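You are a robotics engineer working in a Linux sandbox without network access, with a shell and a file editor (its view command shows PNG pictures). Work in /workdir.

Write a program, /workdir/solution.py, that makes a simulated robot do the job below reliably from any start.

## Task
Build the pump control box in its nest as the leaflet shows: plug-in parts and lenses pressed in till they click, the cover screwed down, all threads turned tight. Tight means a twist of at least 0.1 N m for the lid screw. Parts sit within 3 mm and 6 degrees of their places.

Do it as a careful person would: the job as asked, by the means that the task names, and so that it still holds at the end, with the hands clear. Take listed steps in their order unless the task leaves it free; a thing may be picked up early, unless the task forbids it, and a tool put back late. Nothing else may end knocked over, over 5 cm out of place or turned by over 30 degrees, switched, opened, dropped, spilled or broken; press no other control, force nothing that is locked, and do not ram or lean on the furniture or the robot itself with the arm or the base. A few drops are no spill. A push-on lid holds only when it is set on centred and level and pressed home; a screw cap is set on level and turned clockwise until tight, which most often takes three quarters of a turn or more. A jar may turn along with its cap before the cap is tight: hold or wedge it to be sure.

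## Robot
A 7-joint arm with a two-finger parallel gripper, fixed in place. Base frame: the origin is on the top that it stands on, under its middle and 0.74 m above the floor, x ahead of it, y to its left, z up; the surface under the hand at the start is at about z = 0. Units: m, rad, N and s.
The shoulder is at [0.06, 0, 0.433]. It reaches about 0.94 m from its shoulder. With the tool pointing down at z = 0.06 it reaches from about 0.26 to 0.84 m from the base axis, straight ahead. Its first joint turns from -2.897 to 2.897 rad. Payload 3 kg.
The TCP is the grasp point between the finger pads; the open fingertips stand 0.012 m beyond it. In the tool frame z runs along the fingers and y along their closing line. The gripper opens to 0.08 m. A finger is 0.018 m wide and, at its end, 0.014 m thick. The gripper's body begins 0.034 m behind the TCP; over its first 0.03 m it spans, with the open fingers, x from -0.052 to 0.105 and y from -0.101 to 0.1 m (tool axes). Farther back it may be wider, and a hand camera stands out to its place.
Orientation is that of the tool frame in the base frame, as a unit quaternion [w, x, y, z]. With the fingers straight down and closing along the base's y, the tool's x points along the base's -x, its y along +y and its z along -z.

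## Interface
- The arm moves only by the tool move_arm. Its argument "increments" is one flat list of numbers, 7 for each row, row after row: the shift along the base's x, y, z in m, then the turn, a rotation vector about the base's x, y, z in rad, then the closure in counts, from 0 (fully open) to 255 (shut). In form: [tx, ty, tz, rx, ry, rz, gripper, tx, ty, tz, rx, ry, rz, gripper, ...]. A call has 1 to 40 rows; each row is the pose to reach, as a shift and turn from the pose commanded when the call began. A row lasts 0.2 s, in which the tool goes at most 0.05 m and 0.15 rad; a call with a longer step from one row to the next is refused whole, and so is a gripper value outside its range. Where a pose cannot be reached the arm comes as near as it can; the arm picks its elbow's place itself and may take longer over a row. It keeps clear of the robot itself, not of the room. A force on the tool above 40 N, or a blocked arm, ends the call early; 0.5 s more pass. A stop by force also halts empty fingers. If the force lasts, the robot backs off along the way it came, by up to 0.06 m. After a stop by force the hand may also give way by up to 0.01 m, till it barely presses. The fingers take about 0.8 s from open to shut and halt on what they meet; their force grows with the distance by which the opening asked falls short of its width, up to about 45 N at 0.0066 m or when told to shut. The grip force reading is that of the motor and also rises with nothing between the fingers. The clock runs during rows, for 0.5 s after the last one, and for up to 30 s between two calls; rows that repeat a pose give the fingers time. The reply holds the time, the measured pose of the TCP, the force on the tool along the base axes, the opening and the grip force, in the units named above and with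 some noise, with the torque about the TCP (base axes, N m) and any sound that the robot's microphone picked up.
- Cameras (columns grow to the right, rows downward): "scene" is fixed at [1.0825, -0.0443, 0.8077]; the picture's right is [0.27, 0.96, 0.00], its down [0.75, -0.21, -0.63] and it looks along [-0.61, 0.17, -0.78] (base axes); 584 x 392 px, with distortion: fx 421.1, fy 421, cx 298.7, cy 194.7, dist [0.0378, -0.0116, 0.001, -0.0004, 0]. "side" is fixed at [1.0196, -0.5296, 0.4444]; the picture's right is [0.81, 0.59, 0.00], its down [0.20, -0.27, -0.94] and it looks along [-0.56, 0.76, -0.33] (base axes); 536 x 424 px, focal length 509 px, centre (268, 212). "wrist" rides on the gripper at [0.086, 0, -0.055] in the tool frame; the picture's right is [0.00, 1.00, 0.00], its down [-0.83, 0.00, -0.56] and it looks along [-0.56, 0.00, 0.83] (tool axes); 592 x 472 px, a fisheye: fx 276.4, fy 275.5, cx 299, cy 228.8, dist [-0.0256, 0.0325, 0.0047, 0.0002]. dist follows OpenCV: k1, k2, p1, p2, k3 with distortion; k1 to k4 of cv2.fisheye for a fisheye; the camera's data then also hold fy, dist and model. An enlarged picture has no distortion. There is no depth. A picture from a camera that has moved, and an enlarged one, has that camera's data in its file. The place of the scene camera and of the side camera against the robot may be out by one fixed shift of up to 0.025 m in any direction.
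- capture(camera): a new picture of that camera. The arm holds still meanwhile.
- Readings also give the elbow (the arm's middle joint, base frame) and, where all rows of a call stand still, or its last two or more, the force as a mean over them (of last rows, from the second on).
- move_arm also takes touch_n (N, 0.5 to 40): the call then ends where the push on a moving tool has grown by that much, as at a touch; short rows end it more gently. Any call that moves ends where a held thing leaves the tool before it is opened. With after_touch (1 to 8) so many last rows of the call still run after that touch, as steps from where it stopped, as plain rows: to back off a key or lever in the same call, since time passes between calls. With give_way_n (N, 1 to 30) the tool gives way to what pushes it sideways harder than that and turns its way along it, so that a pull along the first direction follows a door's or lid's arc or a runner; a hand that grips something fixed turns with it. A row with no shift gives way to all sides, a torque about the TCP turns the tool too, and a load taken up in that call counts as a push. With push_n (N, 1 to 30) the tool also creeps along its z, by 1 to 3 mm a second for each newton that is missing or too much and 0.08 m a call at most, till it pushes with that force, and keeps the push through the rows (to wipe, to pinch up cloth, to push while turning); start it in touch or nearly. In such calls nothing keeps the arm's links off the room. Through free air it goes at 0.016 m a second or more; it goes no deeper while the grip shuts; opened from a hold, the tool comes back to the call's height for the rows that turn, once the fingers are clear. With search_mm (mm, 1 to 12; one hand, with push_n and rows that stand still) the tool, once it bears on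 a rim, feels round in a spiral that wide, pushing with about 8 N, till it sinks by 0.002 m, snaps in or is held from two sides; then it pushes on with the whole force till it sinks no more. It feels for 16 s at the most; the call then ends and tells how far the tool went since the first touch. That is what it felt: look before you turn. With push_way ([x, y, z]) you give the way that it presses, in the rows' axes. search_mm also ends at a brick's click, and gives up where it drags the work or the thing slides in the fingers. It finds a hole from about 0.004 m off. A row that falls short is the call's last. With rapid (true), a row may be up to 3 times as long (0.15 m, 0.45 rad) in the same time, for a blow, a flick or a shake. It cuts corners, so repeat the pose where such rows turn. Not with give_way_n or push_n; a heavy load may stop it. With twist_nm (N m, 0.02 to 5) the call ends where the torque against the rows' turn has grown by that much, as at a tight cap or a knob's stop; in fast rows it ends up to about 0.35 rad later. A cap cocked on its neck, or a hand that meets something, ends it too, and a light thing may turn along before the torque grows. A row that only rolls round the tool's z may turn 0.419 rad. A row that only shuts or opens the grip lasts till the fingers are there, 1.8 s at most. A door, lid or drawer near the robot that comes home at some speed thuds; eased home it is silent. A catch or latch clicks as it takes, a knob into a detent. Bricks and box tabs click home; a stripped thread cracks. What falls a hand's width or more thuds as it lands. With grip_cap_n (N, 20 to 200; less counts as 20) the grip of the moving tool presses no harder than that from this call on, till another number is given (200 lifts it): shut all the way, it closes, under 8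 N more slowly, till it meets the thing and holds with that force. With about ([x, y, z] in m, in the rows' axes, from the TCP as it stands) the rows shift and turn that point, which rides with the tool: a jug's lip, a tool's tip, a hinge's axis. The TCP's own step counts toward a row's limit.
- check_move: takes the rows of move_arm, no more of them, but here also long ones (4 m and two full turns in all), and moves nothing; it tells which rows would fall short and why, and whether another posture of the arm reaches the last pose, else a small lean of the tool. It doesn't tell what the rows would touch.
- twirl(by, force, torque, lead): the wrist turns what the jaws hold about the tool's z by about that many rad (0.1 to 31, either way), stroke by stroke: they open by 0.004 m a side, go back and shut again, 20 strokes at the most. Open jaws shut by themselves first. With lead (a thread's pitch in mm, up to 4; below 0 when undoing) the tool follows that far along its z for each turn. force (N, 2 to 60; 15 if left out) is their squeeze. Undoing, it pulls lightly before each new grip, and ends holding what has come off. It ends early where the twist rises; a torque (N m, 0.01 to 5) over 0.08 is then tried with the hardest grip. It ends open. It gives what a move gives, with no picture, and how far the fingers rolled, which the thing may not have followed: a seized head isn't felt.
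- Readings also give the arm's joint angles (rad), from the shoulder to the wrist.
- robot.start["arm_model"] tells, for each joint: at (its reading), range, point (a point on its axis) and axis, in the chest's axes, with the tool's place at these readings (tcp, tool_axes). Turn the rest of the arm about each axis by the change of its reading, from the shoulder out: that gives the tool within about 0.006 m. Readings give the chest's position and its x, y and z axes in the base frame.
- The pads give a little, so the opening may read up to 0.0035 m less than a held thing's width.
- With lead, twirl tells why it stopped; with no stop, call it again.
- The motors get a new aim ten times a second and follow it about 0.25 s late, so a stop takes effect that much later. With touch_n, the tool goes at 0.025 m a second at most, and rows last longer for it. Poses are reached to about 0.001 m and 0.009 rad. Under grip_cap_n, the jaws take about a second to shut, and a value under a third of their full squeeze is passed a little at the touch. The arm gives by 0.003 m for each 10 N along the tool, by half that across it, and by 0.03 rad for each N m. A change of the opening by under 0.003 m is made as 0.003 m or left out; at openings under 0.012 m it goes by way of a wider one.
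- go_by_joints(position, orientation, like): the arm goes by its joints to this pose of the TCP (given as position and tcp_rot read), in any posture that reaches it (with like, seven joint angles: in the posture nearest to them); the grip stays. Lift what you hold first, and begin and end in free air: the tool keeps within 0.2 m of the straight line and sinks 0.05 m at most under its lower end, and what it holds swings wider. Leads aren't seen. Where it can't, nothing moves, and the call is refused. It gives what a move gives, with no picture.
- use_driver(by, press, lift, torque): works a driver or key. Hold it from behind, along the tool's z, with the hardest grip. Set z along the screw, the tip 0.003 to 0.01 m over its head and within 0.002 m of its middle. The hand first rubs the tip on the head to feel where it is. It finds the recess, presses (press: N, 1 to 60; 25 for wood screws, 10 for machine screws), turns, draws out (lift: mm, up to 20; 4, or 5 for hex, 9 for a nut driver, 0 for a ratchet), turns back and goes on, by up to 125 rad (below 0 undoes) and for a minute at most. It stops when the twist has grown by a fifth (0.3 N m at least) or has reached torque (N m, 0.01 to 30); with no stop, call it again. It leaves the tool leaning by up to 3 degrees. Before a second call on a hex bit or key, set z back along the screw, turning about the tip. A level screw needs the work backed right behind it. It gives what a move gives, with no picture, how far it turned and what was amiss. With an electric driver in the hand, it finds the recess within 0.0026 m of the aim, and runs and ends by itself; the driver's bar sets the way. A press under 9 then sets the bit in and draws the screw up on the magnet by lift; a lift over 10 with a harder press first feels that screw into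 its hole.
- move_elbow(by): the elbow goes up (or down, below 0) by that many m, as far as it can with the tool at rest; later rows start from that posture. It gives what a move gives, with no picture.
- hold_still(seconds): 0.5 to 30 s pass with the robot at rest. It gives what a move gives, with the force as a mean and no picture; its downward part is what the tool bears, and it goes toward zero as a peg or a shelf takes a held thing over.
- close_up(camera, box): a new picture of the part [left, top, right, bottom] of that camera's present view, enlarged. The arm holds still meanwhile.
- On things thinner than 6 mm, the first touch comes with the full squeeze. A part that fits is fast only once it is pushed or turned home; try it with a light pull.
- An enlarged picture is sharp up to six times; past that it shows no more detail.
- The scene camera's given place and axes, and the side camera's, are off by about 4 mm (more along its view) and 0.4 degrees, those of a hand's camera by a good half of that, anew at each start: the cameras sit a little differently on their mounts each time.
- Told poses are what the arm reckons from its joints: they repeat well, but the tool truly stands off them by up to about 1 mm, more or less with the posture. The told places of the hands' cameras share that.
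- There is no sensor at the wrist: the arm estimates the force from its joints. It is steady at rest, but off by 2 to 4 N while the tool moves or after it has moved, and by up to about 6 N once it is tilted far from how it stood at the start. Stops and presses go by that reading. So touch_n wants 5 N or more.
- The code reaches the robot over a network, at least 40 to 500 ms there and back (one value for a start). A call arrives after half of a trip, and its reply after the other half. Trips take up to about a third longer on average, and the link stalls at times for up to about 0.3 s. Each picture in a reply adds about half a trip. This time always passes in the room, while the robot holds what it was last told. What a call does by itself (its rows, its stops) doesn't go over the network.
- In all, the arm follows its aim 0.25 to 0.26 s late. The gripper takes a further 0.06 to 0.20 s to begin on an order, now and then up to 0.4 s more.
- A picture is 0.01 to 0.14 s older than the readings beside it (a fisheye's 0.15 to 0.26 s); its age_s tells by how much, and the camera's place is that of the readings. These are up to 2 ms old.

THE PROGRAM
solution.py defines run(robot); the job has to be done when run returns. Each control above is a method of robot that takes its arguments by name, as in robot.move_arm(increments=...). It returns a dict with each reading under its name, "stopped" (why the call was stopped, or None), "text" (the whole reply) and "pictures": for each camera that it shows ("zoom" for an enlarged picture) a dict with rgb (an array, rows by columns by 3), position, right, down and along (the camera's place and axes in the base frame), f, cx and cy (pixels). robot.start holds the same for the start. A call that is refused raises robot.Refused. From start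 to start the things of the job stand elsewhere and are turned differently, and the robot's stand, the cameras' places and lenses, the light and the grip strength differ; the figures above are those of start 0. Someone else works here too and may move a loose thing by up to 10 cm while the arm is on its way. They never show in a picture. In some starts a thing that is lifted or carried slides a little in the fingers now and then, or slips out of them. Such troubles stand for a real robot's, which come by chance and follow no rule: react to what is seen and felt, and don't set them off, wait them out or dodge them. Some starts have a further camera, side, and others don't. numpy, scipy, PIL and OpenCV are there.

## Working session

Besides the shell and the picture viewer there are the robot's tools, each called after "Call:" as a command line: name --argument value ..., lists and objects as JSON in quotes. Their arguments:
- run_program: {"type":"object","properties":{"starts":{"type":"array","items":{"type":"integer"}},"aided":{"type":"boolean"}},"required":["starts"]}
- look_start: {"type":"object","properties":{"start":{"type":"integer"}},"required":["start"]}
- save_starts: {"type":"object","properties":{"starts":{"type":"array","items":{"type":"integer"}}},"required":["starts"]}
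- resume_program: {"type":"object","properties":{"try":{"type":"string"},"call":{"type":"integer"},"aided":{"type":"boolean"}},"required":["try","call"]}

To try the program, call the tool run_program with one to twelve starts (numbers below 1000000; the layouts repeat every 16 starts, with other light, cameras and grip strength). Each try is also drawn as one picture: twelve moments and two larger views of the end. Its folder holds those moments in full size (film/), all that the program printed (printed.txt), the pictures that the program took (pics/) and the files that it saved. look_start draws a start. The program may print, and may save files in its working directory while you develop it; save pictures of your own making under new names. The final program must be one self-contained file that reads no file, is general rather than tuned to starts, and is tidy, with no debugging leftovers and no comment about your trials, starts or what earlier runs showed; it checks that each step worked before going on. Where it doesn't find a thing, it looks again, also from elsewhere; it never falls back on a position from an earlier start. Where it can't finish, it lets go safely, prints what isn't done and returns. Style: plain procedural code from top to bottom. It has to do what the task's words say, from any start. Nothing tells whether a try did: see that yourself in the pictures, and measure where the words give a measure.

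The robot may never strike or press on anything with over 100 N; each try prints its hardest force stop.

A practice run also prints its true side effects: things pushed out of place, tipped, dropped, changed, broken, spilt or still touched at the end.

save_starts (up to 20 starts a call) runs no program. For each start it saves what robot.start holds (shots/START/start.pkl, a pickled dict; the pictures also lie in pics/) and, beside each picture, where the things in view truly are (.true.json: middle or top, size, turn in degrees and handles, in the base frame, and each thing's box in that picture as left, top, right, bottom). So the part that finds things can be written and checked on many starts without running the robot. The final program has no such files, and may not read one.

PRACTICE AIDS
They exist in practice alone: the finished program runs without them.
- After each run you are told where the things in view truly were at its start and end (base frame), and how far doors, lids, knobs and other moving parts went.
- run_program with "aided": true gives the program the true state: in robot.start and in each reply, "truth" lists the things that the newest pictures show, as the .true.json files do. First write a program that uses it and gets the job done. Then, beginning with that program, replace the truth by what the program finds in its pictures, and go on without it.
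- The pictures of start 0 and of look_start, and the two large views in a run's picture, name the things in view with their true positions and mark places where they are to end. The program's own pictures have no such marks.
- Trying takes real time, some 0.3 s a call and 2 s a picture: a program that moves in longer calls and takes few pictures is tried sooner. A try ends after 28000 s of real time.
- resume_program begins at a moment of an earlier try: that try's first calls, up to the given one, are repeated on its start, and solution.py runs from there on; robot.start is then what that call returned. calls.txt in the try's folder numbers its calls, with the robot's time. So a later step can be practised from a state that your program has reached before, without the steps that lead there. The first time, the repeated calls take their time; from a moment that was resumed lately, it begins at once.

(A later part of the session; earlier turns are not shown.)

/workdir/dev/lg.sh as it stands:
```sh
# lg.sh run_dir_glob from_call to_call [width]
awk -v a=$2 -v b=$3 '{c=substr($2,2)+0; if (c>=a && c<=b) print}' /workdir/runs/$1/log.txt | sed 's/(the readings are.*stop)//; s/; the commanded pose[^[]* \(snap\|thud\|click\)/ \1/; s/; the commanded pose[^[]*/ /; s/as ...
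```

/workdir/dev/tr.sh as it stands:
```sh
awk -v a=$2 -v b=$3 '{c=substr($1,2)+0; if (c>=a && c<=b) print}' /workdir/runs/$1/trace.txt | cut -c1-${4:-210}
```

Call:
run_program --starts '[57,73,89,41,60,76,61,77,93]'

```text
start 57: the program ran to its end; ended at 252 s after 133 calls; force stops 1, the hardest at 40 N; side effects: none; picture: runs/044_start57/film.png
truly, at the start (base frame, m): cable grommet middle [0.268, 0.185, 0.009], turned -31.0 degrees; cable grommet middle [0.327, 0.115, 0.009], turned -20.0 degrees; cable grommet middle [0.213, 0.103, 0.009], turned -8.0 degrees; control board middle [0.201, 0.287, 0.014], turned -12.0 degrees; control box cover middle [-0.012, 0.269, 0.029], turned 7.0 degrees; mains plug middle [0.647, 0.182, 0.013], turned -17.0 degrees; motor plug middle [0.586, 0.055, 0.013], turned -30.0 degrees; sensor plug middle [0.74, 0.264, 0.013], turned -3.0 degrees; fuse carrier middle [0.721, 0.134, 0.012], turned -24.0 degrees; fuse carrier middle [0.845, 0.185, 0.012], turned 18.0 degrees; motor relay middle [0.622, 0.231, 0.018], turned 7.0 degrees; program module middle [0.742, 0.232, 0.016], turned 1.0 degrees; plug-in capacitor middle [0.789, 0.357, 0.022], turned 6.0 degrees; green lamp lens middle [0.625, 0.3, 0.014], turned 0.0 degrees; red lamp lens middle [0.67, 0.3, 0.014], turned 0.0 degrees; lid screw middle [0.715, 0.3, 0.016], turned 0.0 degrees
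truly, at the end (base frame, m): cable grommet middle [0.268, 0.185, 0.009], turned -31.0 degrees; cable grommet middle [0.327, 0.115, 0.009], turned -20.0 degrees; cable grommet middle [0.213, 0.103, 0.009], turned -8.0 degrees; control board middle [0.201, 0.287, 0.014], turned -12.0 degrees; control box cover middle [0.45, 0.265, 0.061], turned 0.0 degrees; mains plug middle [0.647, 0.182, 0.013], turned -17.0 degrees; motor plug middle [0.586, 0.055, 0.013], turned -30.0 degrees; sensor plug middle [0.74, 0.264, 0.013], turned -3.0 degrees; fuse carrier middle [0.721, 0.134, 0.012], turned -24.0 degrees; fuse carrier middle [0.845, 0.185, 0.012], turned 18.0 degrees; motor relay middle [0.622, 0.231, 0.018], turned 7.0 degrees; program module middle [0.742, 0.232, 0.016], turned 1.0 degrees; plug-in capacitor middle [0.789, 0.357, 0.022], turned 6.0 degrees; green lamp lens middle [0.625, 0.3, 0.014], turned 0.0 degrees; red lamp lens middle [0.67, 0.3, 0.014], turned 0.0 degrees; lid screw middle [0.715, 0.3, 0.016], turned 0.0 degrees
real 231 c62 cover: the hand has met something hard | c133 The box is built.

start 73: the program ran to its end; ended at 224 s after 109 calls; force stops 0; side effects: none; picture: runs/044_start73/film.png
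truly, at the start (base frame, m): cable grommet middle [0.268, 0.185, 0.009], turned -31.0 degrees; cable grommet middle [0.327, 0.115, 0.009], turned -20.0 degrees; cable grommet middle [0.213, 0.103, 0.009], turned -8.0 degrees; control board middle [0.201, 0.287, 0.014], turned -12.0 degrees; control box cover middle [-0.012, 0.269, 0.029], turned 7.0 degrees; mains plug middle [0.647, 0.182, 0.013], turned -17.0 degrees; motor plug middle [0.586, 0.055, 0.013], turned -30.0 degrees; sensor plug middle [0.74, 0.264, 0.013], turned -3.0 degrees; fuse carrier middle [0.721, 0.134, 0.012], turned -24.0 degrees; fuse carrier middle [0.845, 0.185, 0.012], turned 18.0 degrees; motor relay middle [0.622, 0.231, 0.018], turned 7.0 degrees; program module middle [0.742, 0.232, 0.016], turned 1.0 degrees; plug-in capacitor middle [0.789, 0.357, 0.022], turned 6.0 degrees; green lamp lens middle [0.625, 0.3, 0.014], turned 0.0 degrees; red lamp lens middle [0.67, 0.3, 0.014], turned 0.0 degrees; lid screw middle [0.715, 0.3, 0.016], turned 0.0 degrees
truly, at the end (base frame, m): cable grommet middle [0.268, 0.185, 0.009], turned -31.0 degrees; cable grommet middle [0.327, 0.115, 0.009], turned -20.0 degrees; cable grommet middle [0.213, 0.103, 0.009], turned -8.0 degrees; control board middle [0.201, 0.287, 0.014], turned -12.0 degrees; control box cover middle [0.45, 0.265, 0.061], turned 0.0 degrees; mains plug middle [0.647, 0.182, 0.013], turned -17.0 degrees; motor plug middle [0.586, 0.055, 0.013], turned -30.0 degrees; sensor plug middle [0.74, 0.264, 0.013], turned -3.0 degrees; fuse carrier middle [0.721, 0.134, 0.012], turned -24.0 degrees; fuse carrier middle [0.845, 0.185, 0.012], turned 18.0 degrees; motor relay middle [0.622, 0.231, 0.018], turned 7.0 degrees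; program module middle [0.742, 0.232, 0.016], turned 1.0 degrees; plug-in capacitor middle [0.789, 0.357, 0.022], turned 6.0 degrees; green lamp lens middle [0.625, 0.3, 0.014], turned 0.0 degrees; red lamp lens middle [0.67, 0.3, 0.014], turned 0.0 degrees; lid screw middle [0.715, 0.3, 0.016], turned 0.0 degrees
real 193 c109 The box is built.

start 89: the program ran to its end; ended at 394 s after 156 calls; force stops 0; side effects: none; picture: runs/044_start89/film.png
truly, at the start (base frame, m): cable grommet middle [0.268, 0.185, 0.009], turned -31.0 degrees; cable grommet middle [0.327, 0.115, 0.009], turned -20.0 degrees; cable grommet middle [0.213, 0.103, 0.009], turned -8.0 degrees; control board middle [0.201, 0.287, 0.014], turned -12.0 degrees; control box cover middle [-0.012, 0.269, 0.029], turned 7.0 degrees; mains plug middle [0.647, 0.182, 0.013], turned -17.0 degrees; motor plug middle [0.586, 0.055, 0.013], turned -30.0 degrees; sensor plug middle [0.74, 0.264, 0.013], turned -3.0 degrees; fuse carrier middle [0.721, 0.134, 0.012], turned -24.0 degrees; fuse carrier middle [0.845, 0.185, 0.012], turned 18.0 degrees; motor relay middle [0.622, 0.231, 0.018], turned 7.0 degrees; program module middle [0.742, 0.232, 0.016], turned 1.0 degrees; plug-in capacitor middle [0.789, 0.357, 0.022], turned 6.0 degrees; green lamp lens middle [0.625, 0.3, 0.014], turned 0.0 degrees; red lamp lens middle [0.67, 0.3, 0.014], turned 0.0 degrees; lid screw middle [0.715, 0.3, 0.016], turned 0.0 degrees
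truly, at the end (base frame, m): cable grommet middle [0.268, 0.185, 0.009], turned -31.0 degrees; cable grommet middle [0.327, 0.115, 0.009], turned -20.0 degrees; cable grommet middle [0.213, 0.103, 0.009], turned -8.0 degrees; control board middle [0.201, 0.287, 0.014], turned -12.0 degrees; control box cover middle [0.449, 0.265, 0.061], turned 0.0 degrees; mains plug middle [0.647, 0.182, 0.013], turned -17.0 degrees; motor plug middle [0.586, 0.055, 0.013], turned -30.0 degrees; sensor plug middle [0.74, 0.264, 0.013], turned -3.0 degrees; fuse carrier middle [0.721, 0.134, 0.012], turned -24.0 degrees; fuse carrier middle [0.845, 0.185, 0.012], turned 18.0 degrees; motor relay middle [0.622, 0.231, 0.018], turned 7.0 degrees; program module middle [0.742, 0.232, 0.016], turned 1.0 degrees; plug-in capacitor middle [0.789, 0.357, 0.022], turned 6.0 degrees; green lamp lens middle [0.625, 0.3, 0.014], turned 0.0 degrees; red lamp lens middle [0.67, 0.3, 0.014], turned 0.0 degrees; lid screw middle [0.715, 0.3, 0.016], turned 0.0 degrees
real 279 c156 The box is built.

start 41: the program ran to its end; ended at 252 s after 133 calls; force stops 0; side effects: none; picture: runs/044_start41/film.png
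truly, at the start (base frame, m): cable grommet middle [0.268, 0.185, 0.009], turned -31.0 degrees; cable grommet middle [0.327, 0.115, 0.009], turned -20.0 degrees; cable grommet middle [0.213, 0.103, 0.009], turned -8.0 degrees; control board middle [0.201, 0.287, 0.014], turned -12.0 degrees; control box cover middle [-0.012, 0.269, 0.029], turned 7.0 degrees; mains plug middle [0.647, 0.182, 0.013], turned -17.0 degrees; motor plug middle [0.586, 0.055, 0.013], turned -30.0 degrees; sensor plug middle [0.74, 0.264, 0.013], turned -3.0 degrees; fuse carrier middle [0.721, 0.134, 0.012], turned -24.0 degrees; fuse carrier middle [0.845, 0.185, 0.012], turned 18.0 degrees; motor relay middle [0.622, 0.231, 0.018], turned 7.0 degrees; program module middle [0.742, 0.232, 0.016], turned 1.0 degrees; plug-in capacitor middle [0.789, 0.357, 0.022], turned 6.0 degrees; green lamp lens middle [0.625, 0.3, 0.014], turned 0.0 degrees; red lamp lens middle [0.67, 0.3, 0.014], turned 0.0 degrees; lid screw middle [0.715, 0.3, 0.016], turned 0.0 degrees
truly, at the end (base frame, m): cable grommet middle [0.268, 0.185, 0.009], turned -31.0 degrees; cable grommet middle [0.327, 0.115, 0.009], turned -20.0 degrees; cable grommet middle [0.213, 0.103, 0.009], turned -8.0 degrees; control board middle [0.201, 0.287, 0.014], turned -12.0 degrees; control box cover middle [0.45, 0.266, 0.061], turned 0.0 degrees; mains plug middle [0.647, 0.182, 0.013], turned -17.0 degrees; motor plug middle [0.586, 0.055, 0.013], turned -30.0 degrees; sensor plug middle [0.74, 0.264, 0.013], turned -3.0 degrees; fuse carrier middle [0.721, 0.134, 0.012], turned -24.0 degrees; fuse carrier middle [0.845, 0.185, 0.012], turned 18.0 degrees; motor relay middle [0.622, 0.231, 0.018], turned 7.0 degrees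; program module middle [0.742, 0.232, 0.016], turned 1.0 degrees; plug-in capacitor middle [0.789, 0.357, 0.022], turned 6.0 degrees; green lamp lens middle [0.625, 0.3, 0.014], turned 0.0 degrees; red lamp lens middle [0.67, 0.3, 0.014], turned 0.0 degrees; lid screw middle [0.715, 0.3, 0.016], turned 0.0 degrees
real 234 c82 cover: stopped in row 6: the held thing left the tool; the commanded p | c133 The box is built.

start 60: the program ran to its end; ended at 244 s after 113 calls; force stops 1, the hardest at 40 N; side effects: none; picture: runs/044_start60/film.png
truly, at the start (base frame, m): cable grommet middle [0.351, 0.127, 0.009], turned -4.0 degrees; cable grommet middle [0.234, 0.156, 0.009], turned 20.0 degrees; cable grommet middle [0.274, 0.081, 0.009], turned 10.0 degrees; control board middle [0.212, 0.284, 0.014], turned -9.0 degrees; control box cover middle [-0.009, 0.318, 0.029], turned 12.0 degrees; mains plug middle [0.565, 0.071, 0.013], turned 17.0 degrees; motor plug middle [0.616, 0.056, 0.013], turned 0.0 degrees; sensor plug middle [0.709, 0.215, 0.013], turned -27.0 degrees; fuse carrier middle [0.714, 0.068, 0.012], turned -19.0 degrees; fuse carrier middle [0.864, 0.174, 0.012], turned -7.0 degrees; motor relay middle [0.626, 0.144, 0.018], turned 31.0 degrees; program module middle [0.613, 0.235, 0.016], turned -15.0 degrees; plug-in capacitor middle [0.757, 0.12, 0.022], turned -24.0 degrees; green lamp lens middle [0.625, 0.3, 0.014], turned 0.0 degrees; red lamp lens middle [0.671, 0.3, 0.014], turned 1.0 degrees; lid screw middle [0.715, 0.3, 0.016], turned 0.0 degrees
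truly, at the end (base frame, m): cable grommet middle [0.351, 0.127, 0.009], turned -4.0 degrees; cable grommet middle [0.234, 0.156, 0.009], turned 20.0 degrees; cable grommet middle [0.274, 0.081, 0.009], turned 10.0 degrees; control board middle [0.212, 0.284, 0.014], turned -9.0 degrees; control box cover middle [-0.058, 0.311, 0.029], turned 12.0 degrees; mains plug middle [0.565, 0.071, 0.013], turned 17.0 degrees; motor plug middle [0.616, 0.056, 0.013], turned 0.0 degrees; sensor plug middle [0.709, 0.215, 0.013], turned -27.0 degrees; fuse carrier middle [0.714, 0.068, 0.012], turned -19.0 degrees; fuse carrier middle [0.864, 0.174, 0.012], turned -7.0 degrees; motor relay middle [0.626, 0.144, 0.018], turned 31.0 degrees; program module middle [0.613, 0.235, 0.016], turned -15.0 degrees; plug-in capacitor middle [0.757, 0.12, 0.022], turned -24.0 degrees; green lamp lens middle [0.625, 0.3, 0.014], turned 0.0 degrees; red lamp lens middle [0.671, 0.3, 0.014], turned 1.0 degrees; lid screw middle [0.715, 0.3, 0.016], turned 0.0 degrees
real 201 c61 cover: stopped in row 12: the force on the tool changed by as much as  | c84 cover: the hand has met something hard | c110 Stopped: row 1 steps farther than a row can; nothing moved. Not built

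start 76: the program ran to its end; ended at 236 s after 113 calls; force stops 0; side effects: none; picture: runs/044_start76/film.png
truly, at the start (base frame, m): cable grommet middle [0.351, 0.127, 0.009], turned -4.0 degrees; cable grommet middle [0.234, 0.156, 0.009], turned 20.0 degrees; cable grommet middle [0.274, 0.081, 0.009], turned 10.0 degrees; control board middle [0.212, 0.284, 0.014], turned -9.0 degrees; control box cover middle [-0.009, 0.318, 0.029], turned 12.0 degrees; mains plug middle [0.565, 0.071, 0.013], turned 17.0 degrees; motor plug middle [0.616, 0.056, 0.013], turned 0.0 degrees; sensor plug middle [0.709, 0.215, 0.013], turned -27.0 degrees; fuse carrier middle [0.714, 0.068, 0.012], turned -19.0 degrees; fuse carrier middle [0.864, 0.174, 0.012], turned -7.0 degrees; motor relay middle [0.626, 0.144, 0.018], turned 31.0 degrees; program module middle [0.613, 0.235, 0.016], turned -15.0 degrees; plug-in capacitor middle [0.757, 0.12, 0.022], turned -24.0 degrees; green lamp lens middle [0.625, 0.3, 0.014], turned 0.0 degrees; red lamp lens middle [0.671, 0.3, 0.014], turned 1.0 degrees; lid screw middle [0.715, 0.3, 0.016], turned 0.0 degrees
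truly, at the end (base frame, m): cable grommet middle [0.351, 0.127, 0.009], turned -4.0 degrees; cable grommet middle [0.234, 0.156, 0.009], turned 20.0 degrees; cable grommet middle [0.274, 0.081, 0.009], turned 10.0 degrees; control board middle [0.212, 0.284, 0.014], turned -9.0 degrees; control box cover middle [0.45, 0.265, 0.061], turned 0.0 degrees; mains plug middle [0.565, 0.071, 0.013], turned 17.0 degrees; motor plug middle [0.616, 0.056, 0.013], turned 0.0 degrees; sensor plug middle [0.709, 0.215, 0.013], turned -27.0 degrees; fuse carrier middle [0.714, 0.068, 0.012], turned -19.0 degrees; fuse carrier middle [0.864, 0.174, 0.012], turned -7.0 degrees; motor relay middle [0.626, 0.144, 0.018], turned 31.0 degrees; program module middle [0.613, 0.235, 0.016], turned -15.0 degrees; plug-in capacitor middle [0.757, 0.12, 0.022], turned -24.0 degrees; green lamp lens middle [0.625, 0.3, 0.014], turned 0.0 degrees; red lamp lens middle [0.671, 0.3, 0.014], turned 1.0 degrees; lid screw middle [0.715, 0.3, 0.016], turned 0.0 degrees
real 203 c113 The box is built.

start 61: the program ran to its end; ended at 227 s after 114 calls; force stops 1, the hardest at 40 N; side effects: none; picture: runs/044_start61/film.png
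truly, at the start (base frame, m): cable grommet middle [0.291, 0.109, 0.009], turned 29.0 degrees; cable grommet middle [0.336, 0.127, 0.009], turned -12.0 degrees; cable grommet middle [0.204, 0.1, 0.009], turned 41.0 degrees; control board middle [0.203, 0.305, 0.014], turned -2.0 degrees; control box cover middle [-0.039, 0.303, 0.029], turned 26.0 degrees; mains plug middle [0.537, 0.075, 0.013], turned -1.0 degrees; motor plug middle [0.596, 0.091, 0.013], turned -14.0 degrees; sensor plug middle [0.671, 0.263, 0.013], turned 32.0 degrees; fuse carrier middle [0.701, 0.052, 0.012], turned 26.0 degrees; fuse carrier middle [0.878, 0.187, 0.012], turned 8.0 degrees; motor relay middle [0.606, 0.355, 0.018], turned 13.0 degrees; program module middle [0.73, 0.352, 0.016], turned 17.0 degrees; plug-in capacitor middle [0.776, 0.148, 0.022], turned 0.0 degrees; green lamp lens middle [0.625, 0.3, 0.014], turned 0.0 degrees; red lamp lens middle [0.67, 0.3, 0.014], turned 0.0 degrees; lid screw middle [0.715, 0.3, 0.016], turned 0.0 degrees
truly, at the end (base frame, m): cable grommet middle [0.291, 0.109, 0.009], turned 29.0 degrees; cable grommet middle [0.336, 0.127, 0.009], turned -12.0 degrees; cable grommet middle [0.204, 0.1, 0.009], turned 41.0 degrees; control board middle [0.203, 0.305, 0.014], turned -2.0 degrees; control box cover middle [0.45, 0.265, 0.061], turned 0.0 degrees; mains plug middle [0.537, 0.075, 0.013], turned -1.0 degrees; motor plug middle [0.596, 0.091, 0.013], turned -14.0 degrees; sensor plug middle [0.671, 0.263, 0.013], turned 32.0 degrees; fuse carrier middle [0.701, 0.052, 0.012], turned 26.0 degrees; fuse carrier middle [0.878, 0.187, 0.012], turned 8.0 degrees; motor relay middle [0.606, 0.355, 0.018], turned 13.0 degrees; program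 module middle [0.73, 0.352, 0.016], turned 17.0 degrees; plug-in capacitor middle [0.776, 0.148, 0.022], turned 0.0 degrees; green lamp lens middle [0.625, 0.3, 0.014], turned 0.0 degrees; red lamp lens middle [0.67, 0.3, 0.014], turned 0.0 degrees; lid screw middle [0.715, 0.3, 0.016], turned 0.0 degrees
real 204 c62 cover: the hand has met something hard | c114 The box is built.

start 77: the program ran to its end; ended at 274 s after 125 calls; force stops 0; side effects: none; picture: runs/044_start77/film.png
truly, at the start (base frame, m): cable grommet middle [0.291, 0.109, 0.009], turned 29.0 degrees; cable grommet middle [0.336, 0.127, 0.009], turned -12.0 degrees; cable grommet middle [0.204, 0.1, 0.009], turned 41.0 degrees; control board middle [0.203, 0.305, 0.014], turned -2.0 degrees; control box cover middle [-0.039, 0.303, 0.029], turned 26.0 degrees; mains plug middle [0.537, 0.075, 0.013], turned -1.0 degrees; motor plug middle [0.596, 0.091, 0.013], turned -14.0 degrees; sensor plug middle [0.671, 0.263, 0.013], turned 32.0 degrees; fuse carrier middle [0.701, 0.052, 0.012], turned 26.0 degrees; fuse carrier middle [0.878, 0.187, 0.012], turned 8.0 degrees; motor relay middle [0.606, 0.355, 0.018], turned 13.0 degrees; program module middle [0.73, 0.352, 0.016], turned 17.0 degrees; plug-in capacitor middle [0.776, 0.148, 0.022], turned 0.0 degrees; green lamp lens middle [0.625, 0.3, 0.014], turned 0.0 degrees; red lamp lens middle [0.67, 0.3, 0.014], turned 0.0 degrees; lid screw middle [0.715, 0.3, 0.016], turned 0.0 degrees
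truly, at the end (base frame, m): cable grommet middle [0.291, 0.109, 0.009], turned 29.0 degrees; cable grommet middle [0.336, 0.127, 0.009], turned -12.0 degrees; cable grommet middle [0.204, 0.1, 0.009], turned 41.0 degrees; control board middle [0.203, 0.305, 0.014], turned -2.0 degrees; control box cover middle [0.45, 0.266, 0.061], turned 0.0 degrees; mains plug middle [0.537, 0.075, 0.013], turned -1.0 degrees; motor plug middle [0.596, 0.091, 0.013], turned -14.0 degrees; sensor plug middle [0.671, 0.263, 0.013], turned 32.0 degrees; fuse carrier middle [0.701, 0.052, 0.012], turned 26.0 degrees; fuse carrier middle [0.878, 0.187, 0.012], turned 8.0 degrees; motor relay middle [0.606, 0.355, 0.018], turned 13.0 degrees; program module middle [0.73, 0.352, 0.016], turned 17.0 degrees; plug-in capacitor middle [0.776, 0.148, 0.022], turned 0.0 degrees; green lamp lens middle [0.625, 0.3, 0.014], turned 0.0 degrees; red lamp lens middle [0.67, 0.3, 0.014], turned 0.0 degrees; lid screw middle [0.715, 0.3, 0.016], turned 0.0 degrees
real 223 c125 The box is built.

start 93: the program ran to its end; ended at 221 s after 111 calls; force stops 0; side effects: none; picture: runs/044_start93/film.png
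truly, at the start (base frame, m): cable grommet middle [0.291, 0.109, 0.009], turned 29.0 degrees; cable grommet middle [0.336, 0.127, 0.009], turned -12.0 degrees; cable grommet middle [0.204, 0.1, 0.009], turned 41.0 degrees; control board middle [0.203, 0.305, 0.014], turned -2.0 degrees; control box cover middle [-0.039, 0.303, 0.029], turned 26.0 degrees; mains plug middle [0.537, 0.075, 0.013], turned -1.0 degrees; motor plug middle [0.596, 0.091, 0.013], turned -14.0 degrees; sensor plug middle [0.671, 0.263, 0.013], turned 32.0 degrees; fuse carrier middle [0.701, 0.052, 0.012], turned 26.0 degrees; fuse carrier middle [0.878, 0.187, 0.012], turned 8.0 degrees; motor relay middle [0.606, 0.355, 0.018], turned 13.0 degrees; program module middle [0.73, 0.352, 0.016], turned 17.0 degrees; plug-in capacitor middle [0.776, 0.148, 0.022], turned 0.0 degrees; green lamp lens middle [0.625, 0.3, 0.014], turned 0.0 degrees; red lamp lens middle [0.67, 0.3, 0.014], turned 0.0 degrees; lid screw middle [0.715, 0.3, 0.016], turned 0.0 degrees
truly, at the end (base frame, m): cable grommet middle [0.291, 0.109, 0.009], turned 29.0 degrees; cable grommet middle [0.336, 0.127, 0.009], turned -12.0 degrees; cable grommet middle [0.204, 0.1, 0.009], turned 41.0 degrees; control board middle [0.203, 0.305, 0.014], turned -2.0 degrees; control box cover middle [0.45, 0.266, 0.061], turned 0.0 degrees; mains plug middle [0.537, 0.075, 0.013], turned -1.0 degrees; motor plug middle [0.596, 0.091, 0.013], turned -14.0 degrees; sensor plug middle [0.671, 0.263, 0.013], turned 32.0 degrees; fuse carrier middle [0.701, 0.052, 0.012], turned 26.0 degrees; fuse carrier middle [0.878, 0.187, 0.012], turned 8.0 degrees; motor relay middle [0.606, 0.355, 0.018], turned 13.0 degrees; program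 module middle [0.73, 0.352, 0.016], turned 17.0 degrees; plug-in capacitor middle [0.776, 0.148, 0.022], turned 0.0 degrees; green lamp lens middle [0.625, 0.3, 0.014], turned 0.0 degrees; red lamp lens middle [0.67, 0.3, 0.014], turned 0.0 degrees; lid screw middle [0.715, 0.3, 0.016], turned 0.0 degrees
real 193 c111 The box is built.
```

```bash
cd /workdir; for s in 57 61 60; do echo == $s; sh dev/lg.sh 044_start$s 56 115 200 | grep -v "fit "; done; sh dev/tr.sh 044_start57 58 64; sh dev/tr.sh 044_start61 58 64; sh dev/tr.sh 044_start60 58 62;  sh dev/tr.sh 044_start60 79 86; sh dev/tr.sh 044_start60 104 113
```

```text
== 57
c57 calibrate 7 base [450.5 265.3 -0. -0.1] eye [-1.4 -1.7 -2.7] [0.05, 0.19, 0.11] mounts [ 85.3 -0.6 -55. 85.7 0.6 -55.3 85.9 -0.7 -55.1] 
c57 ==== cover real 115
c57 grip none 
c62 >> row 6: LIMIT at 40 N [ -8.9 251.1 62.2] gap 0.0 [-0.9 0. -0.5]
c62 PRINT cover: the hand has met something hard
c67 scan v66 cover[-12 276 0 7] (0.6s)
c76 make_out cover [66, 69, 72, 75] at [-11. 271. 0.] [-11.8 276.3 29. ] P0 tilt 0 0.65/0.92 true [] (6s)
c76 grip none 
c81 nudge_free [-19.4 335.9 0. 7.3] 
c88 scan v87 cover[-19 330 0 7] (0.7s)
c94 make_out cover [83, 87, 90, 93] at [-19. 336. 0.] [-19.6 330. 29. ] P0 tilt 0 0.62/1.00 true [] (6s)
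c94 grip cover at [-19.6 330. 0. 7.3] yaw -173 pitch -0 side 0 w 37 d 13 open 49 P0>0 
c97 grip cover at [-19.6 330. 0. 7.3] yaw -173 pitch -0 side 0 w 37 d 13 open 49 P0>0 
c101 take gap 36.3 (8.4s)
c105 check_grip v104 kept 0.52 slid 0.85 [ 0.6 -0.5 -1.3] [ 0. 0.2 -0. ]
c109 press 6 [450.3 264.6 89.4] F [-1.6 -0.9 3. ] 
== 61
c57 calibrate 7 base [449.5 265.2 0. -0. ] eye [ 0.2 -1.3 1.3] [-0.12, 0.01, -0.03] mounts [ 85.5 0.5 -55. 86.1 -0.7 -55.2 85.1 0.1 -55.1] 
c57 ==== cover real 116
c57 grip none 
c62 >> row 12: LIMIT at 40 N [-39.3 302.9 60.7] gap 0.0 [-0.9 -0.6 1.3]
c62 PRINT cover: the hand has met something hard
c67 scan v66 cover[-51 326 0 26] (0.5s)
c77 make_out cover [66, 69, 72, 76] at [-40. 303. 0.] [-50.9 326.3 29. ] P0 tilt 0 0.61/1.00 true [] (6s)
c77 grip cover at [-50.9 326.3 0. 25.8] yaw 26 pitch -0 side 0 w 37 d 13 open 49 P0>0 
c83 untangle [2.08, -0.05, -0.15, 2.38, -0.01, 0.8, 1.52] 
c86 grip cover at [-50.9 326.3 0. 25.8] yaw 26 pitch -0 side 0 w 37 d 13 open 49 P0>0 
c90 take gap 36.5 
c95 check_grip v94 kept 0.53 slid 0.86 [ 0.3 0. -1.5] [-0. -0.1 0. ]
c98 press 6 [450.8 265.3 88.7] F [-2.2 0.1 1.6] 
c99 bear 14 1 [450.8 265.3 88.7] F [-2.5 -1.4 12.4]
c102 feel_in True proud 1.9 
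c106 see_in_seat v105 0.80 [ 0.3 0.7 1.6 0. 0.1 -0.2] 
c110 press 6 [449.6 265.1 102.4] F [-3.6 -1. 7.2] 
c112 bear 14 2 [449.6 265.1 102.4] F [-6.1 -2.6 15.2]
c114 tips 0.4 
c114 PRINT The box is built.
c115 END real 204
== 60
c57 calibrate 7 base [450.9 265. 0. -0. ] eye [1.3 2.2 0.8] [0.14, -0.07, -0.01] mounts [ 85.5 -0.8 -54.9 85.1 0.2 -55.3 86.2 0.3 -55.2] 
c57 ==== cover real 118
c57 grip none 
c61 >> row 12: TOUCH [ -0.2 287.3 70.5] gap 0.0 [-0.5 -0.6 -0.1]
c61 PRINT cover: row 12: TOUCH 
c71 untangle [1.55, -0.05, 0.23, 2.38, 0.01, 0.82, -3.01] 
c78 scan v77 cover[-54 297 0 12] (0.6s)
c81 make_out cover [66, 74, 77, 80] at [ -7. 318. 0.] [-54.2 296.5 29. ] P0 tilt 0 0.62/0.99 true [] (6s)
c81 grip none 
c84 >> row 9: LIMIT at 40 N [-51.9 287. 61.2] gap 0.0 [ 0.4 -1.6 2. ]
c84 PRINT cover: the hand has met something hard
c90 scan v89 cover[-57 312 0 12] (0.5s)
c94 untangle [1.76, -0.05, 0.18, 2.38, 0.02, 0.81, -0.02] 
c105 make_out cover [89, 96, 99, 104] at [-54. 297. 0.] [-57. 311.4 29. ] P0 tilt 0 0.65/1.00 true [] (6s)
c105 grip none 
c109 untangle [1.78, -0.05, 0.22, 2.38, 0.02, 0.8, 1.48] 
c110 PRINT Stopped: row 1 steps farther than a row can; nothing moved. Not built in: cover.
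c113 END real 201
c58 113.3 travel/move [ -7.1 238.9 119.5] roll -0.15 lean [-28.5  -3.7] gap 0.0 F [-0.5 -0.3  0. ] q [1.23, 0.29, 0.5, 2.81, -0.21, 0.59, 0.25] 
c59 114.7 travel/move [ -6.7 239.2 101. ] roll -0.14 lean [-28.4  -3.9] gap 0.0 F [-1.3  1.1  0.2] q [1.26, 0.37, 0.44, 2.79, -0.29, 0.54, 0.3] 
c60 116.0 travel/raise_elbow [ -6.8 239.3 101.1] roll -0.14 lean [-28.4  -3.9] gap 0.0 F [-0.7  0.6 -0.4] q [1.58, 0.33, 0.2, 2.8, -0.05, 0.52, 0.13] out of reach, approached as far as the arm can: row 1
c61 119.6 nudge_free/move [ -7.1 239.2  60.9] roll -0.14 lean [-28.4  -3.9] gap 0.0 F [-0.3 -0.7  0.5] q [1.64, 0.49, 0.13, 2.74, -0.08, 0.42, 0.15] 
c62 121.2 take/nudge_free [ -8.9 251.1  62.2] roll -0.14 lean [-28.4  -3.9] gap 0.0 F [-0.9  0.  -0.5] q [1.63, 0.49, 0.13, 2.71, -0.08, 0.44, 0.15] 
c63 122.2 recover/set_fingers [ -8.9 250.9  62. ] roll -0.14 lean [-28.4  -3.9] gap 3.9 F [-1.   0.  -0.6] q [1.63, 0.49, 0.13, 2.71, -0.08, 0.44, 0.15] 
c64 123.6 build_in/recover [-11.2 269.2  97.1] roll -0.13 lean [-28.4  -3.9] gap 3.9 F [-1.  -1.2 -1. ] q [1.6, 0.38, 0.17, 2.7, -0.05, 0.57, 0.13] 
c58 117.5 travel/move [ -4.  272.2 101.1] roll 0.10 lean [-14.7  -7.6] gap 0.0 F [-1.6  0.   0. ] q [1.35, 0.34, 0.32, 2.81, -0.66, 0.35, 0.43] 
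c59 119.0 travel/move [-25.9 274.8 100. ] roll 0.14 lean [-15.6  -7.5] gap 0.0 F [-0.5 -0.9  0.1] q [1.34, 0.37, 0.39, 2.77, -0.62, 0.39, 0.33] 
c60 120.3 travel/raise_elbow [-26.  274.9 100.1] roll 0.14 lean [-15.8  -7.5] gap 0.0 F [-1.1 -0.2 -0.8] q [1.7, 0.33, 0.12, 2.8, -0.3, 0.33, 0.1] out of reach, approached as far as the arm can: row 1
c61 124.0 nudge_free/move [-25.3 275.6  60.2] roll 0.15 lean [-15.6  -7.6] gap 0.0 F [-1.2  0.4 -0.3] q [1.77, 0.49, 0.04, 2.74, -0.37, 0.22, 0.16] 
c62 126.9 take/nudge_free [-39.3 302.9  60.7] roll 0.14 lean [-15.7  -7.5] gap 0.0 F [-0.9 -0.6  1.3] q [1.74, 0.51, 0.08, 2.66, -0.34, 0.3, 0.14] 
c63 128.0 recover/set_fingers [-39.2 302.9  60.7] roll 0.14 lean [-15.7  -7.5] gap 4.2 F [-0.9 -0.7  1.4] q [1.74, 0.51, 0.08, 2.66, -0.34, 0.3, 0.14] 
c64 129.4 build_in/recover [-43.7 312.9  99. ] roll 0.13 lean [-15.7  -7.5] gap 4.2 F [-0.6 -0.5  0.5] q [1.69, 0.38, 0.16, 2.68, -0.28, 0.41, 0.1] 
c58 114.4 travel/move [284.9 298.4 114.5] roll 0.95 lean [-0.  -0.4] gap 0.0 F [-0.9 -1.5 -1.5] q [0.63, 0.37, 0.14, 2.7, -0.7, 0.08, -0.42] 
c59 119.4 travel/move [ 35.9 289.9 100.2] roll 2.88 lean [ 0.1 -0.1] gap 0.0 F [-0.2 -0.5 -2.3] q [1.01, 0.42, 0.31, 2.75, -1.65, 0.13, -1.59] 
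c60 121.2 travel/move [ -0.3 287.4  98.2] roll 3.14 lean [ 0.1 -0.1] gap 0.0 F [-1.  -1.  -0.3] q [1.08, 0.44, 0.36, 2.74, -1.66, 0.15, -1.86] 
c61 124.1 nudge_free/move [ -0.2 287.3  70.5] roll 3.14 lean [ 0.1 -0.1] gap 0.0 F [-0.5 -0.6 -0.1] q [1.07, 0.56, 0.36, 2.66, -1.85, 0.2, -1.69] 
c62 125.3 recover/set_fingers [ -0.3 287.3  70.5] roll 3.14 lean [ 0.1 -0.1] gap 4.0 F [-0.7 -0.2 -0.5] q [1.07, 0.56, 0.36, 2.66, -1.85, 0.2, -1.69] 
c79 162.2 travel/move [ 12.4 322.8 240.2] roll 1.66 lean [-0.1 -0.2] gap 4.0 F [-1.4  0.7  0.1] q [1.86, -0.26, -0.17, 2.96, -0.11, 0.44, -1.58] 
c80 163.3 enlarge/steady [ 12.4 322.8 240.2] roll 1.66 lean [-0.1 -0.2] gap 4.0 F [-1.4  0.7  0.1] q [1.86, -0.26, -0.17, 2.96, -0.11, 0.44, -1.58] 
c81 163.3 examine/enlarge [ 12.4 322.8 240.2] roll 1.66 lean [-0.1 -0.2] gap 4.0 F [-1.4  0.7  0.1] q [] 
c82 174.5 travel/move [-47.8 265.8  99.9] roll -0.17 lean [-17.   -3.6] gap 0.0 F [-0.5 -1.  -2.3] q [1.68, 0.33, 0.2, 2.81, -0.11, 0.31, 0.21] 
c83 178.1 nudge_free/move [-47.3 265.7  60.1] roll -0.17 lean [-17.   -3.6] gap 0.0 F [ 0.  -1.6  0.8] q [1.74, 0.49, 0.12, 2.76, -0.16, 0.2, 0.24] 
c84 180.4 take/nudge_free [-51.9 287.   61.2] roll -0.16 lean [-16.8  -3.4] gap 0.0 F [ 0.4 -1.6  2. ] q [1.76, 0.5, 0.12, 2.7, -0.12, 0.24, 0.2] 
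c85 181.4 recover/set_fingers [-51.9 286.9  61. ] roll -0.16 lean [-16.8  -3.4] gap 4.0 F [ 0.4 -0.8  0. ] q [1.76, 0.5, 0.12, 2.7, -0.12, 0.24, 0.2] 
c86 182.8 build_in/recover [-54.5 297.8  99.7] roll -0.15 lean [-16.8  -3.4] gap 4.0 F [-0.3 -0.8 -1. ] q [1.71, 0.36, 0.17, 2.72, -0.08, 0.36, 0.18] 
c104 221.5 enlarge/steady [-72.8 290.  240.5] roll -1.66 lean [0.1 0.2] gap 4.0 F [-1.3 -0.2 -0.6] q [-0.52, 0.35, 2.37, 2.96, -0.52, 0.49, 2.01] 
c105 221.5 examine/enlarge [-72.8 290.  240.5] roll -1.66 lean [0.1 0.2] gap 4.0 F [-1.3 -0.2 -0.6] q [] 
c106 229.4 travel/untangle [-82.4 309.  240.1] roll -1.67 lean [-0.   0.2] gap 0.0 F [ 0.6 -1.   0.1] q [-0.45, 0.28, 2.33, 2.9, -0.45, 0.48, 1.97] 
c107 230.6 travel/untangle [-81.5 308.8 300. ] roll -1.66 lean [0.1 0.2] gap 0.0 F [-1.  -0.6 -1.7] q [-0.52, 0.52, 2.43, 2.86, -0.5, 0.75, 2.02] 
c108 232.6 travel/untangle [-144.9  445.3  339.5] roll -1.50 lean [-0.2 -0.2] gap 0.0 F [-1.5 -1.4 -1.6] q [-0.22, 0.08, 2.22, 2.38, -0.08, 0.81, 1.56] 
c109 236.9 travel/untangle [-143.9  445.4  340.1] roll -1.50 lean [0.2 0.2] gap 0.0 F [-2.1 -0.5  1.2] q [1.78, -0.05, 0.22, 2.38, 0.02, 0.8, 1.48] 
c110 241.2 travel/move [-96.8 363.2 219. ] roll 0.73 lean [0.1 0.1] gap 0.0 F [-2.  -2.9 -1.2] q [1.75, 0.0, 0.22, 2.74, -0.0, 0.39, -0.73] out of reach, approached as far as the arm can: row 18 (row 18: the ar
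c111 242.7 recover/set_fingers [-96.9 363.3 219.1] roll 0.73 lean [0.1 0.1] gap 4.0 F [-2.  -2.9 -1.2] q [1.75, 0.0, 0.22, 2.74, -0.0, 0.39, -0.73] 
c112 243.5 run/recover [-96.9 363.3 219.1] roll 0.73 lean [0.1 0.1] gap 4.0 F [-2.1 -2.9 -1.2] q [1.75, 0.0, 0.22, 2.74, -0.0, 0.39, -0.73] 
c113 244.3 run/rise_to [-96.9 363.3 219.1] roll 0.73 lean [0.1 0.1] gap 4.0 F [-2.  -2.9 -1.2] q [1.75, 0.0, 0.22, 2.74, -0.0, 0.39, -0.73] 
```

```bash
cd /workdir; for s in 73 89 41 76 77 93; do echo == $s; sh dev/lg.sh 044_start$s 56 135 160 | grep "nudge\|>>\|grip cover\|none\|make_out"; done; sh dev/tr.sh 044_start73 58 64;  sh dev/tr.sh 044_start76 58 64; sh dev/tr.sh 044_start93 58 66
```

```text
== 73
c57 grip none 
c63 nudge_free [-19. 329.5 0. 7.1] 
c76 make_out cover [65, 68, 71, 75] at [-19. 330. 0.] [-18.2 323. 29. ] P0 tilt 0 0.71/1.00 true [] (6s)
c76 grip cover at [-18.2 323. 0. 7. ] yaw 7 pitch 10 side -0 w 37 d 13 open 49 P0>0 
c79 grip cover at [-18.2 323. 0. 7. ] yaw 7 pitch 10 side -0 w 37 d 13 open 49 P0>0 
== 89
c60 grip none 
c64 >> row 8: TOUCH [-10.3 255.4 61.1] gap 0.0 [-1.2 -2.1 1.7]
c66 nudge_free [-19.5 328.8 0. 7.2] 
c79 make_out cover [68, 71, 74, 78] at [-19. 329. 0.] [-13.1 282. 29. ] P0 tilt 0 0.69/0.94 true [] (6s)
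c79 grip none 
c83 >> row 12: TOUCH [-13.2 281. 60.1] gap 0.0 [-0.4 0.2 1.2]
c85 nudge_free [-20.6 341.5 0. 7.3] 
c98 make_out cover [87, 91, 94, 97] at [-21. 341. 0.] [-15.7 307.7 29. ] P0 tilt 0 0.62/1.00 true [] (6s)
c98 grip none 
c103 nudge_free [-23.2 367.2 0. 7.2] 
c116 make_out cover [105, 108, 111, 115] at [-23. 367. 0.] [-22.7 361.1 29. ] P0 tilt 0 0.67/1.00 true [] (6s)
c116 grip cover at [-22.7 361.1 0. 7.3] yaw 7 pitch 0 side -0 w 37 d 13 open 49 P0>0 
c119 grip cover at [-22.7 361.1 0. 7.3] yaw 7 pitch 0 side -0 w 37 d 13 open 49 P0>0 
== 41
c56 grip none 
c62 nudge_free [-19.1 329.4 0. 7.9] 
c75 make_out cover [64, 67, 70, 74] at [-19. 329. 0.] [-18.2 323.7 29. ] P0 tilt 0 0.68/1.00 true [] (6s)
c75 grip cover at [-18.2 323.7 0. 8.1] yaw 8 pitch 10 side -0 w 37 d 10 open 49 P0>0 
c78 grip cover at [-18.2 323.7 0. 8.1] yaw 8 pitch 10 side -0 w 37 d 10 open 49 P0>0 
c82 >> row 6: the held thing left the tool [ -7.6 324.6 113.8] gap 5.9 [ 0.1 2.8 -2.4]
c96 make_out cover [86, 89, 92, 95] at [ -9. 324. 0.] [-12.6 332.9 29. ] P0 tilt 0 0.69/1.00 true [] (6s)
c96 grip cover at [-12.6 332.9 0. 10. ] yaw -170 pitch -0 side -0 w 37 d 13 open 49 P0>0 
c99 grip cover at [-12.6 332.9 0. 10. ] yaw -170 pitch -0 side -0 w 37 d 13 open 49 P0>0 
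== 76
c57 grip none 
c64 nudge_free [-19.4 377.2 0. 11.9] 
c79 make_out cover [66, 71, 75, 78] at [-19. 377. 0.] [-19.5 373.1 29. ] P0 tilt 0 0.70/1.00 true [] (6s)
c79 grip cover at [-19.5 373.1 0. 11.8] yaw -168 pitch -0 side 0 w 37 d 13 open 49 P0>0 
c82 grip cover at [-19.5 373.1 0. 11.8] yaw -168 pitch -0 side 0 w 37 d 13 open 49 P0>0 
== 77
c65 grip none 
c71 nudge_free [-65.1 357.1 0. 25.9] 
c84 make_out cover [73, 76, 79, 83] at [-65. 357. 0.] [-62.2 351.9 29. ] P0 tilt 0 0.60/1.00 true [] (6s)
c84 grip cover at [-62.2 351.9 0. 26.1] yaw 26 pitch -0 side -0 w 37 d 13 open 49 P0>0 
c87 grip cover at [-62.2 351.9 0. 26.1] yaw 26 pitch -0 side -0 w 37 d 13 open 49 P0>0 
== 93
c61 grip none 
c67 nudge_free [-65.9 358.1 0. 25.8] 
c80 make_out cover [69, 72, 75, 79] at [-66. 358. 0.] [-63.3 354.8 29. ] P0 tilt 0 0.58/1.00 true [] (6s)
c80 grip cover at [-63.3 354.8 0. 25.7] yaw 26 pitch 0 side -0 w 37 d 13 open 49 P0>0 
c83 grip cover at [-63.3 354.8 0. 25.7] yaw 26 pitch 0 side -0 w 37 d 13 open 49 P0>0 
c58 121.0 travel/move [ -8.1 238.4 120.5] roll -0.16 lean [-28.5  -3.7] gap 0.0 F [ 1.7 -0.7  0.4] q [1.65, 0.24, 0.15, 2.82, 0.03, 0.58, 0.09] 
c59 122.5 travel/move [ -7.6 238.3 100.4] roll -0.15 lean [-28.4  -3.9] gap 0.0 F [ 2.8  0.8 -0.9] q [1.7, 0.32, 0.11, 2.8, 0.03, 0.52, 0.08] 
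c60 126.2 nudge_free/move [ -7.6 238.5  60.8] roll -0.15 lean [-28.4  -3.9] gap 0.0 F [ 1.1  0.8 -0.3] q [1.7, 0.49, 0.09, 2.74, 0.0, 0.41, 0.09] 
c61 131.1 take/nudge_free [-14.7 297.7  61.2] roll -0.12 lean [-28.3  -3.8] gap 0.0 F [ 0.9 -1.6 -0.8] q [1.69, 0.53, 0.09, 2.57, -0.02, 0.54, 0.09] 
c62 132.2 nudge_free/move [-14.4 294.3  60.6] roll -0.12 lean [-28.4  -3.9] gap 0.0 F [ 1.6  0.8 -1.3] q [1.69, 0.52, 0.09, 2.58, -0.02, 0.53, 0.1] 
c63 133.4 nudge_free/rise_to [-14.  293.5 100.7] roll -0.12 lean [-28.4  -3.9] gap 0.0 F [ 1.2  0.  -0.4] q [1.67, 0.39, 0.11, 2.64, -0.0, 0.62, 0.09] 
c64 135.6 travel/move [-14.  309.9 240.3] roll 0.00 lean [-0.1  0.4] gap 0.0 F [ 0.2  0.2 -2. ] q [1.71, -0.28, 0.12, 2.98, 0.09, 0.44, -0.07] 
c58 122.6 travel/move [284.3 298.6 115.3] roll 0.95 lean [-0.1 -0.1] gap 0.0 F [ 0.8 -0.3  0.9] q [0.79, 0.35, 0.05, 2.74, -0.35, 0.06, -0.68] 
c59 127.7 travel/move [ 35.9 290.7 100.2] roll 2.89 lean [-0.  -0.3] gap 0.0 F [ 0.3 -0.6  0.5] q [1.65, 0.42, -0.27, 2.74, -1.58, -0.1, -1.56] 
c60 129.6 travel/move [ -0.6 287.4  97.7] roll 3.14 lean [-0.3 -0. ] gap 0.0 F [-0.5  0.4  1.4] q [1.72, 0.43, -0.23, 2.73, -1.57, -0.09, -1.83] 
c61 133.4 nudge_free/move [ -0.6 287.3  58.2] roll 3.14 lean [0.1 0.1] gap 0.0 F [-1.  -0.1 -0.6] q [1.44, 0.59, 0.06, 2.57, -2.04, 0.04, -1.39] 
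c62 138.3 take/nudge_free [-12.9 346.3  57.9] roll 3.14 lean [ 0. -0.] gap 0.0 F [-1.  -1.4  0.2] q [1.6, 0.59, -0.06, 2.56, -1.34, -0.04, -2.03] 
c63 139.5 nudge_free/move [-11.7 342.4  57.9] roll 3.14 lean [0.1 0.1] gap 0.0 F [-0.6 -0.1  1.2] q [1.63, 0.59, -0.09, 2.56, -1.37, -0.05, -1.99] 
c64 140.8 nudge_free/rise_to [-11.4 342.3  97.4] roll 3.14 lean [ 0. -0.] gap 0.0 F [-0.8 -0.8 -0.4] q [1.39, 0.44, 0.14, 2.68, -1.13, 0.07, -2.26] 
c58 114.8 travel/move [485.1 222.5 130.4] roll -1.38 lean [-0.1  0.2] gap 80.0 F [ 0.3 -0.5 -1.3] q [1.16, 0.54, -0.56, 2.38, 0.77, 0.4, 0.83] 
c59 116.2 travel/raise_elbow [485.  222.2 130.1] roll -1.38 lean [-0.2  0.1] gap 80.0 F [ 0.5 -1.3 -1.3] q [0.7, 0.45, -0.18, 2.42, 0.26, 0.29, 1.19] out of reach, approached as far as the arm can: row 1
c60 117.3 enlarge/steady [484.9 222.3 130. ] roll -1.38 lean [-0.1  0.2] gap 80.0 F [ 0.7 -1.2 -1.1] q [0.7, 0.45, -0.18, 2.42, 0.26, 0.29, 1.19] 
c61 117.3 ring_of_views/enlarge [484.9 222.3 130. ] roll -1.38 lean [-0.1  0.2] gap 80.0 F [ 0.7 -1.2 -1.1] q [] 
c62 123.4 travel/move [ -4.6 272.7 101.5] roll 0.09 lean [-14.7  -7.1] gap 0.0 F [ 1.1 -1.9 -0.4] q [1.54, 0.32, 0.18, 2.82, -0.47, 0.31, 0.29] 
c63 124.8 travel/move [-26.  275.3 100.5] roll 0.15 lean [-15.7  -7.4] gap 0.0 F [ 1.3 -0.4 -0.4] q [1.53, 0.34, 0.24, 2.79, -0.45, 0.35, 0.21] 
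c64 128.4 nudge_free/move [-25.5 276.1  60.1] roll 0.15 lean [-15.6  -7.5] gap 0.0 F [ 0.2 -0.9  1.2] q [1.63, 0.5, 0.12, 2.72, -0.57, 0.26, 0.3] 
c65 133.1 take/nudge_free [-52.7 330.3  60.5] roll 0.12 lean [-15.6  -7.6] gap 0.0 F [ 0.2 -1.3  0.2] q [1.6, 0.55, 0.21, 2.56, -0.48, 0.38, 0.25] 
c66 134.1 nudge_free/move [-51.  326.6  60.2] roll 0.12 lean [-15.7  -7.4] gap 0.0 F [ 0.2 -0.2 -0.4] q [1.6, 0.55, 0.21, 2.57, -0.49, 0.38, 0.26] 
```

```bash
cd /workdir; sh dev/tr.sh 044_start60 109 111 500; grep -h "out of reach" runs/04[0-4]_start*/trace.txt | grep -v raise_elbow | sed 's/.*out of reach/out of reach/' | sed 's/[0-9.]\+/N/g' | sort | uniq -c | sort -rn | head; grep -c "out of reach" runs/042_start*/trace.txt | head -0; grep "out of reach" runs/04[0-4]_start*/trace.txt | grep -v raise_elbow | cut -c1-190 | head -30; tail -5 runs/044_start60/calls.txt | cut -c1-300
```

```text
c109 236.9 travel/untangle [-143.9  445.4  340.1] roll -1.50 lean [0.2 0.2] gap 0.0 F [-2.1 -0.5  1.2] q [1.78, -0.05, 0.22, 2.38, 0.02, 0.8, 1.48] 
c110 241.2 travel/move [-96.8 363.2 219. ] roll 0.73 lean [0.1 0.1] gap 0.0 F [-2.  -2.9 -1.2] q [1.75, 0.0, 0.22, 2.74, -0.0, 0.39, -0.73] out of reach, approached as far as the arm can: row 18 (row 18: the arm would meet the robot's body; short by 0.004 m and 0.07 rad)
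c111 242.7 recover/set_fingers [-96.9 363.3 219.1] roll 0.73 lean [0.1 0.1] gap 4.0 F [-2.  -2.9 -1.2] q [1.75, 0.0, 0.22, 2.74, -0.0, 0.39, -0.73] 
      8 out of reach, approached as far as the arm can: row N (row N: the arm would meet the robot's body; short by N m and N rad)
      3 out of reach, approached as far as the arm can: row N (row N: the arm is stretched; short by N m and N rad)
runs/040_start61/trace.txt:c567 1296.0 travel/move [-42.6 322.2 151.2] roll -0.83 lean [-0.   0.3] gap 0.0 F [-1.1 -0.8 -1.3] q [2.53, 0.2, -0.48, 2.85, 0.68, 0.15, 0.34] out of reach, appro
runs/040_start61/trace.txt:c568 1297.1 travel/move [-42.3 322.3 152.1] roll -0.83 lean [-0.1  0.2] gap 0.0 F [-2.1 -1.4 -1.1] q [2.53, 0.19, -0.48, 2.85, 0.68, 0.15, 0.34] out of reach, appr
runs/040_start61/trace.txt:c570 1298.8 travel/untangle [-42.2 324.3 153. ] roll -0.83 lean [-0.   0.3] gap 0.0 F [-1.9 -1.1  0.9] q [2.54, 0.19, -0.5, 2.85, 0.66, 0.16, 0.35] out of reach, a
runs/040_start61/trace.txt:c571 1299.6 travel/untangle [-42.3 324.4 153. ] roll -0.83 lean [0.  0.2] gap 0.0 F [-1.9 -1.2  0.8] q [2.54, 0.19, -0.49, 2.85, 0.66, 0.16, 0.35] out of reach, ap
runs/043_start62/trace.txt:c424 1204.5 build_in/recover [ 452.6 -488.6   70.8] roll -0.71 lean [52.9 -1.8] gap 22.3 F [ 0.8 -0.9  2.1] q [-1.04, 1.58, -0.05, 0.44, 0.51, 1.93, 0.52] out of r
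runs/043_start66/trace.txt:c171 458.4 let_go/move [342.1 302.1 112.7] roll -1.84 lean [-53.  -31.8] gap 22.6 F [ 2.3 -0.7  0.6] q [2.28, 1.24, -0.97, 2.23, 0.27, 0.96, 2.07] out of reach, ap
runs/043_start72/trace.txt:c158 442.4 let_go/move [ 609.5 -188.9  129.4] roll 0.38 lean [-2.8 61.4] gap 22.5 F [1.4 1.6 3.3] q [-0.15, 1.5, -0.25, 0.48, -0.08, 2.2, -0.37] out of reach, appr
runs/043_start73/trace.txt:c199 427.9 let_go/move [557.  294.5 100.9] roll 0.42 lean [-50.1  35.8] gap 22.4 F [3.6 0.  0.2] q [0.75, 1.57, -0.37, 0.45, 0.01, 2.16, -0.41] out of reach, appro
runs/044_start60/trace.txt:c110 241.2 travel/move [-96.8 363.2 219. ] roll 0.73 lean [0.1 0.1] gap 0.0 F [-2.  -2.9 -1.2] q [1.75, 0.0, 0.22, 2.74, -0.0, 0.39, -0.73] out of reach, approache
runs/044_start61/trace.txt:c78 162.8 travel/move [-56.1 306.1 204.4] roll -1.60 lean [-0.1  0.1] gap 49.0 F [-3.1 -0.2  1.2] q [2.26, -0.11, -0.36, 2.95, -0.13, 0.3, 1.68] out of reach, appr
runs/044_start61/trace.txt:c79 163.7 travel/move [-56.1 306.  204.3] roll -1.60 lean [-0.1  0.1] gap 49.0 F [-3.1 -0.2  1.3] q [2.26, -0.11, -0.36, 2.95, -0.13, 0.3, 1.68] out of reach, appr
108 236.9 s go_by_joints
109 241.2 s move_arm
110 242.7 s move_arm
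111 243.5 s move_arm
112 244.3 s move_arm
```

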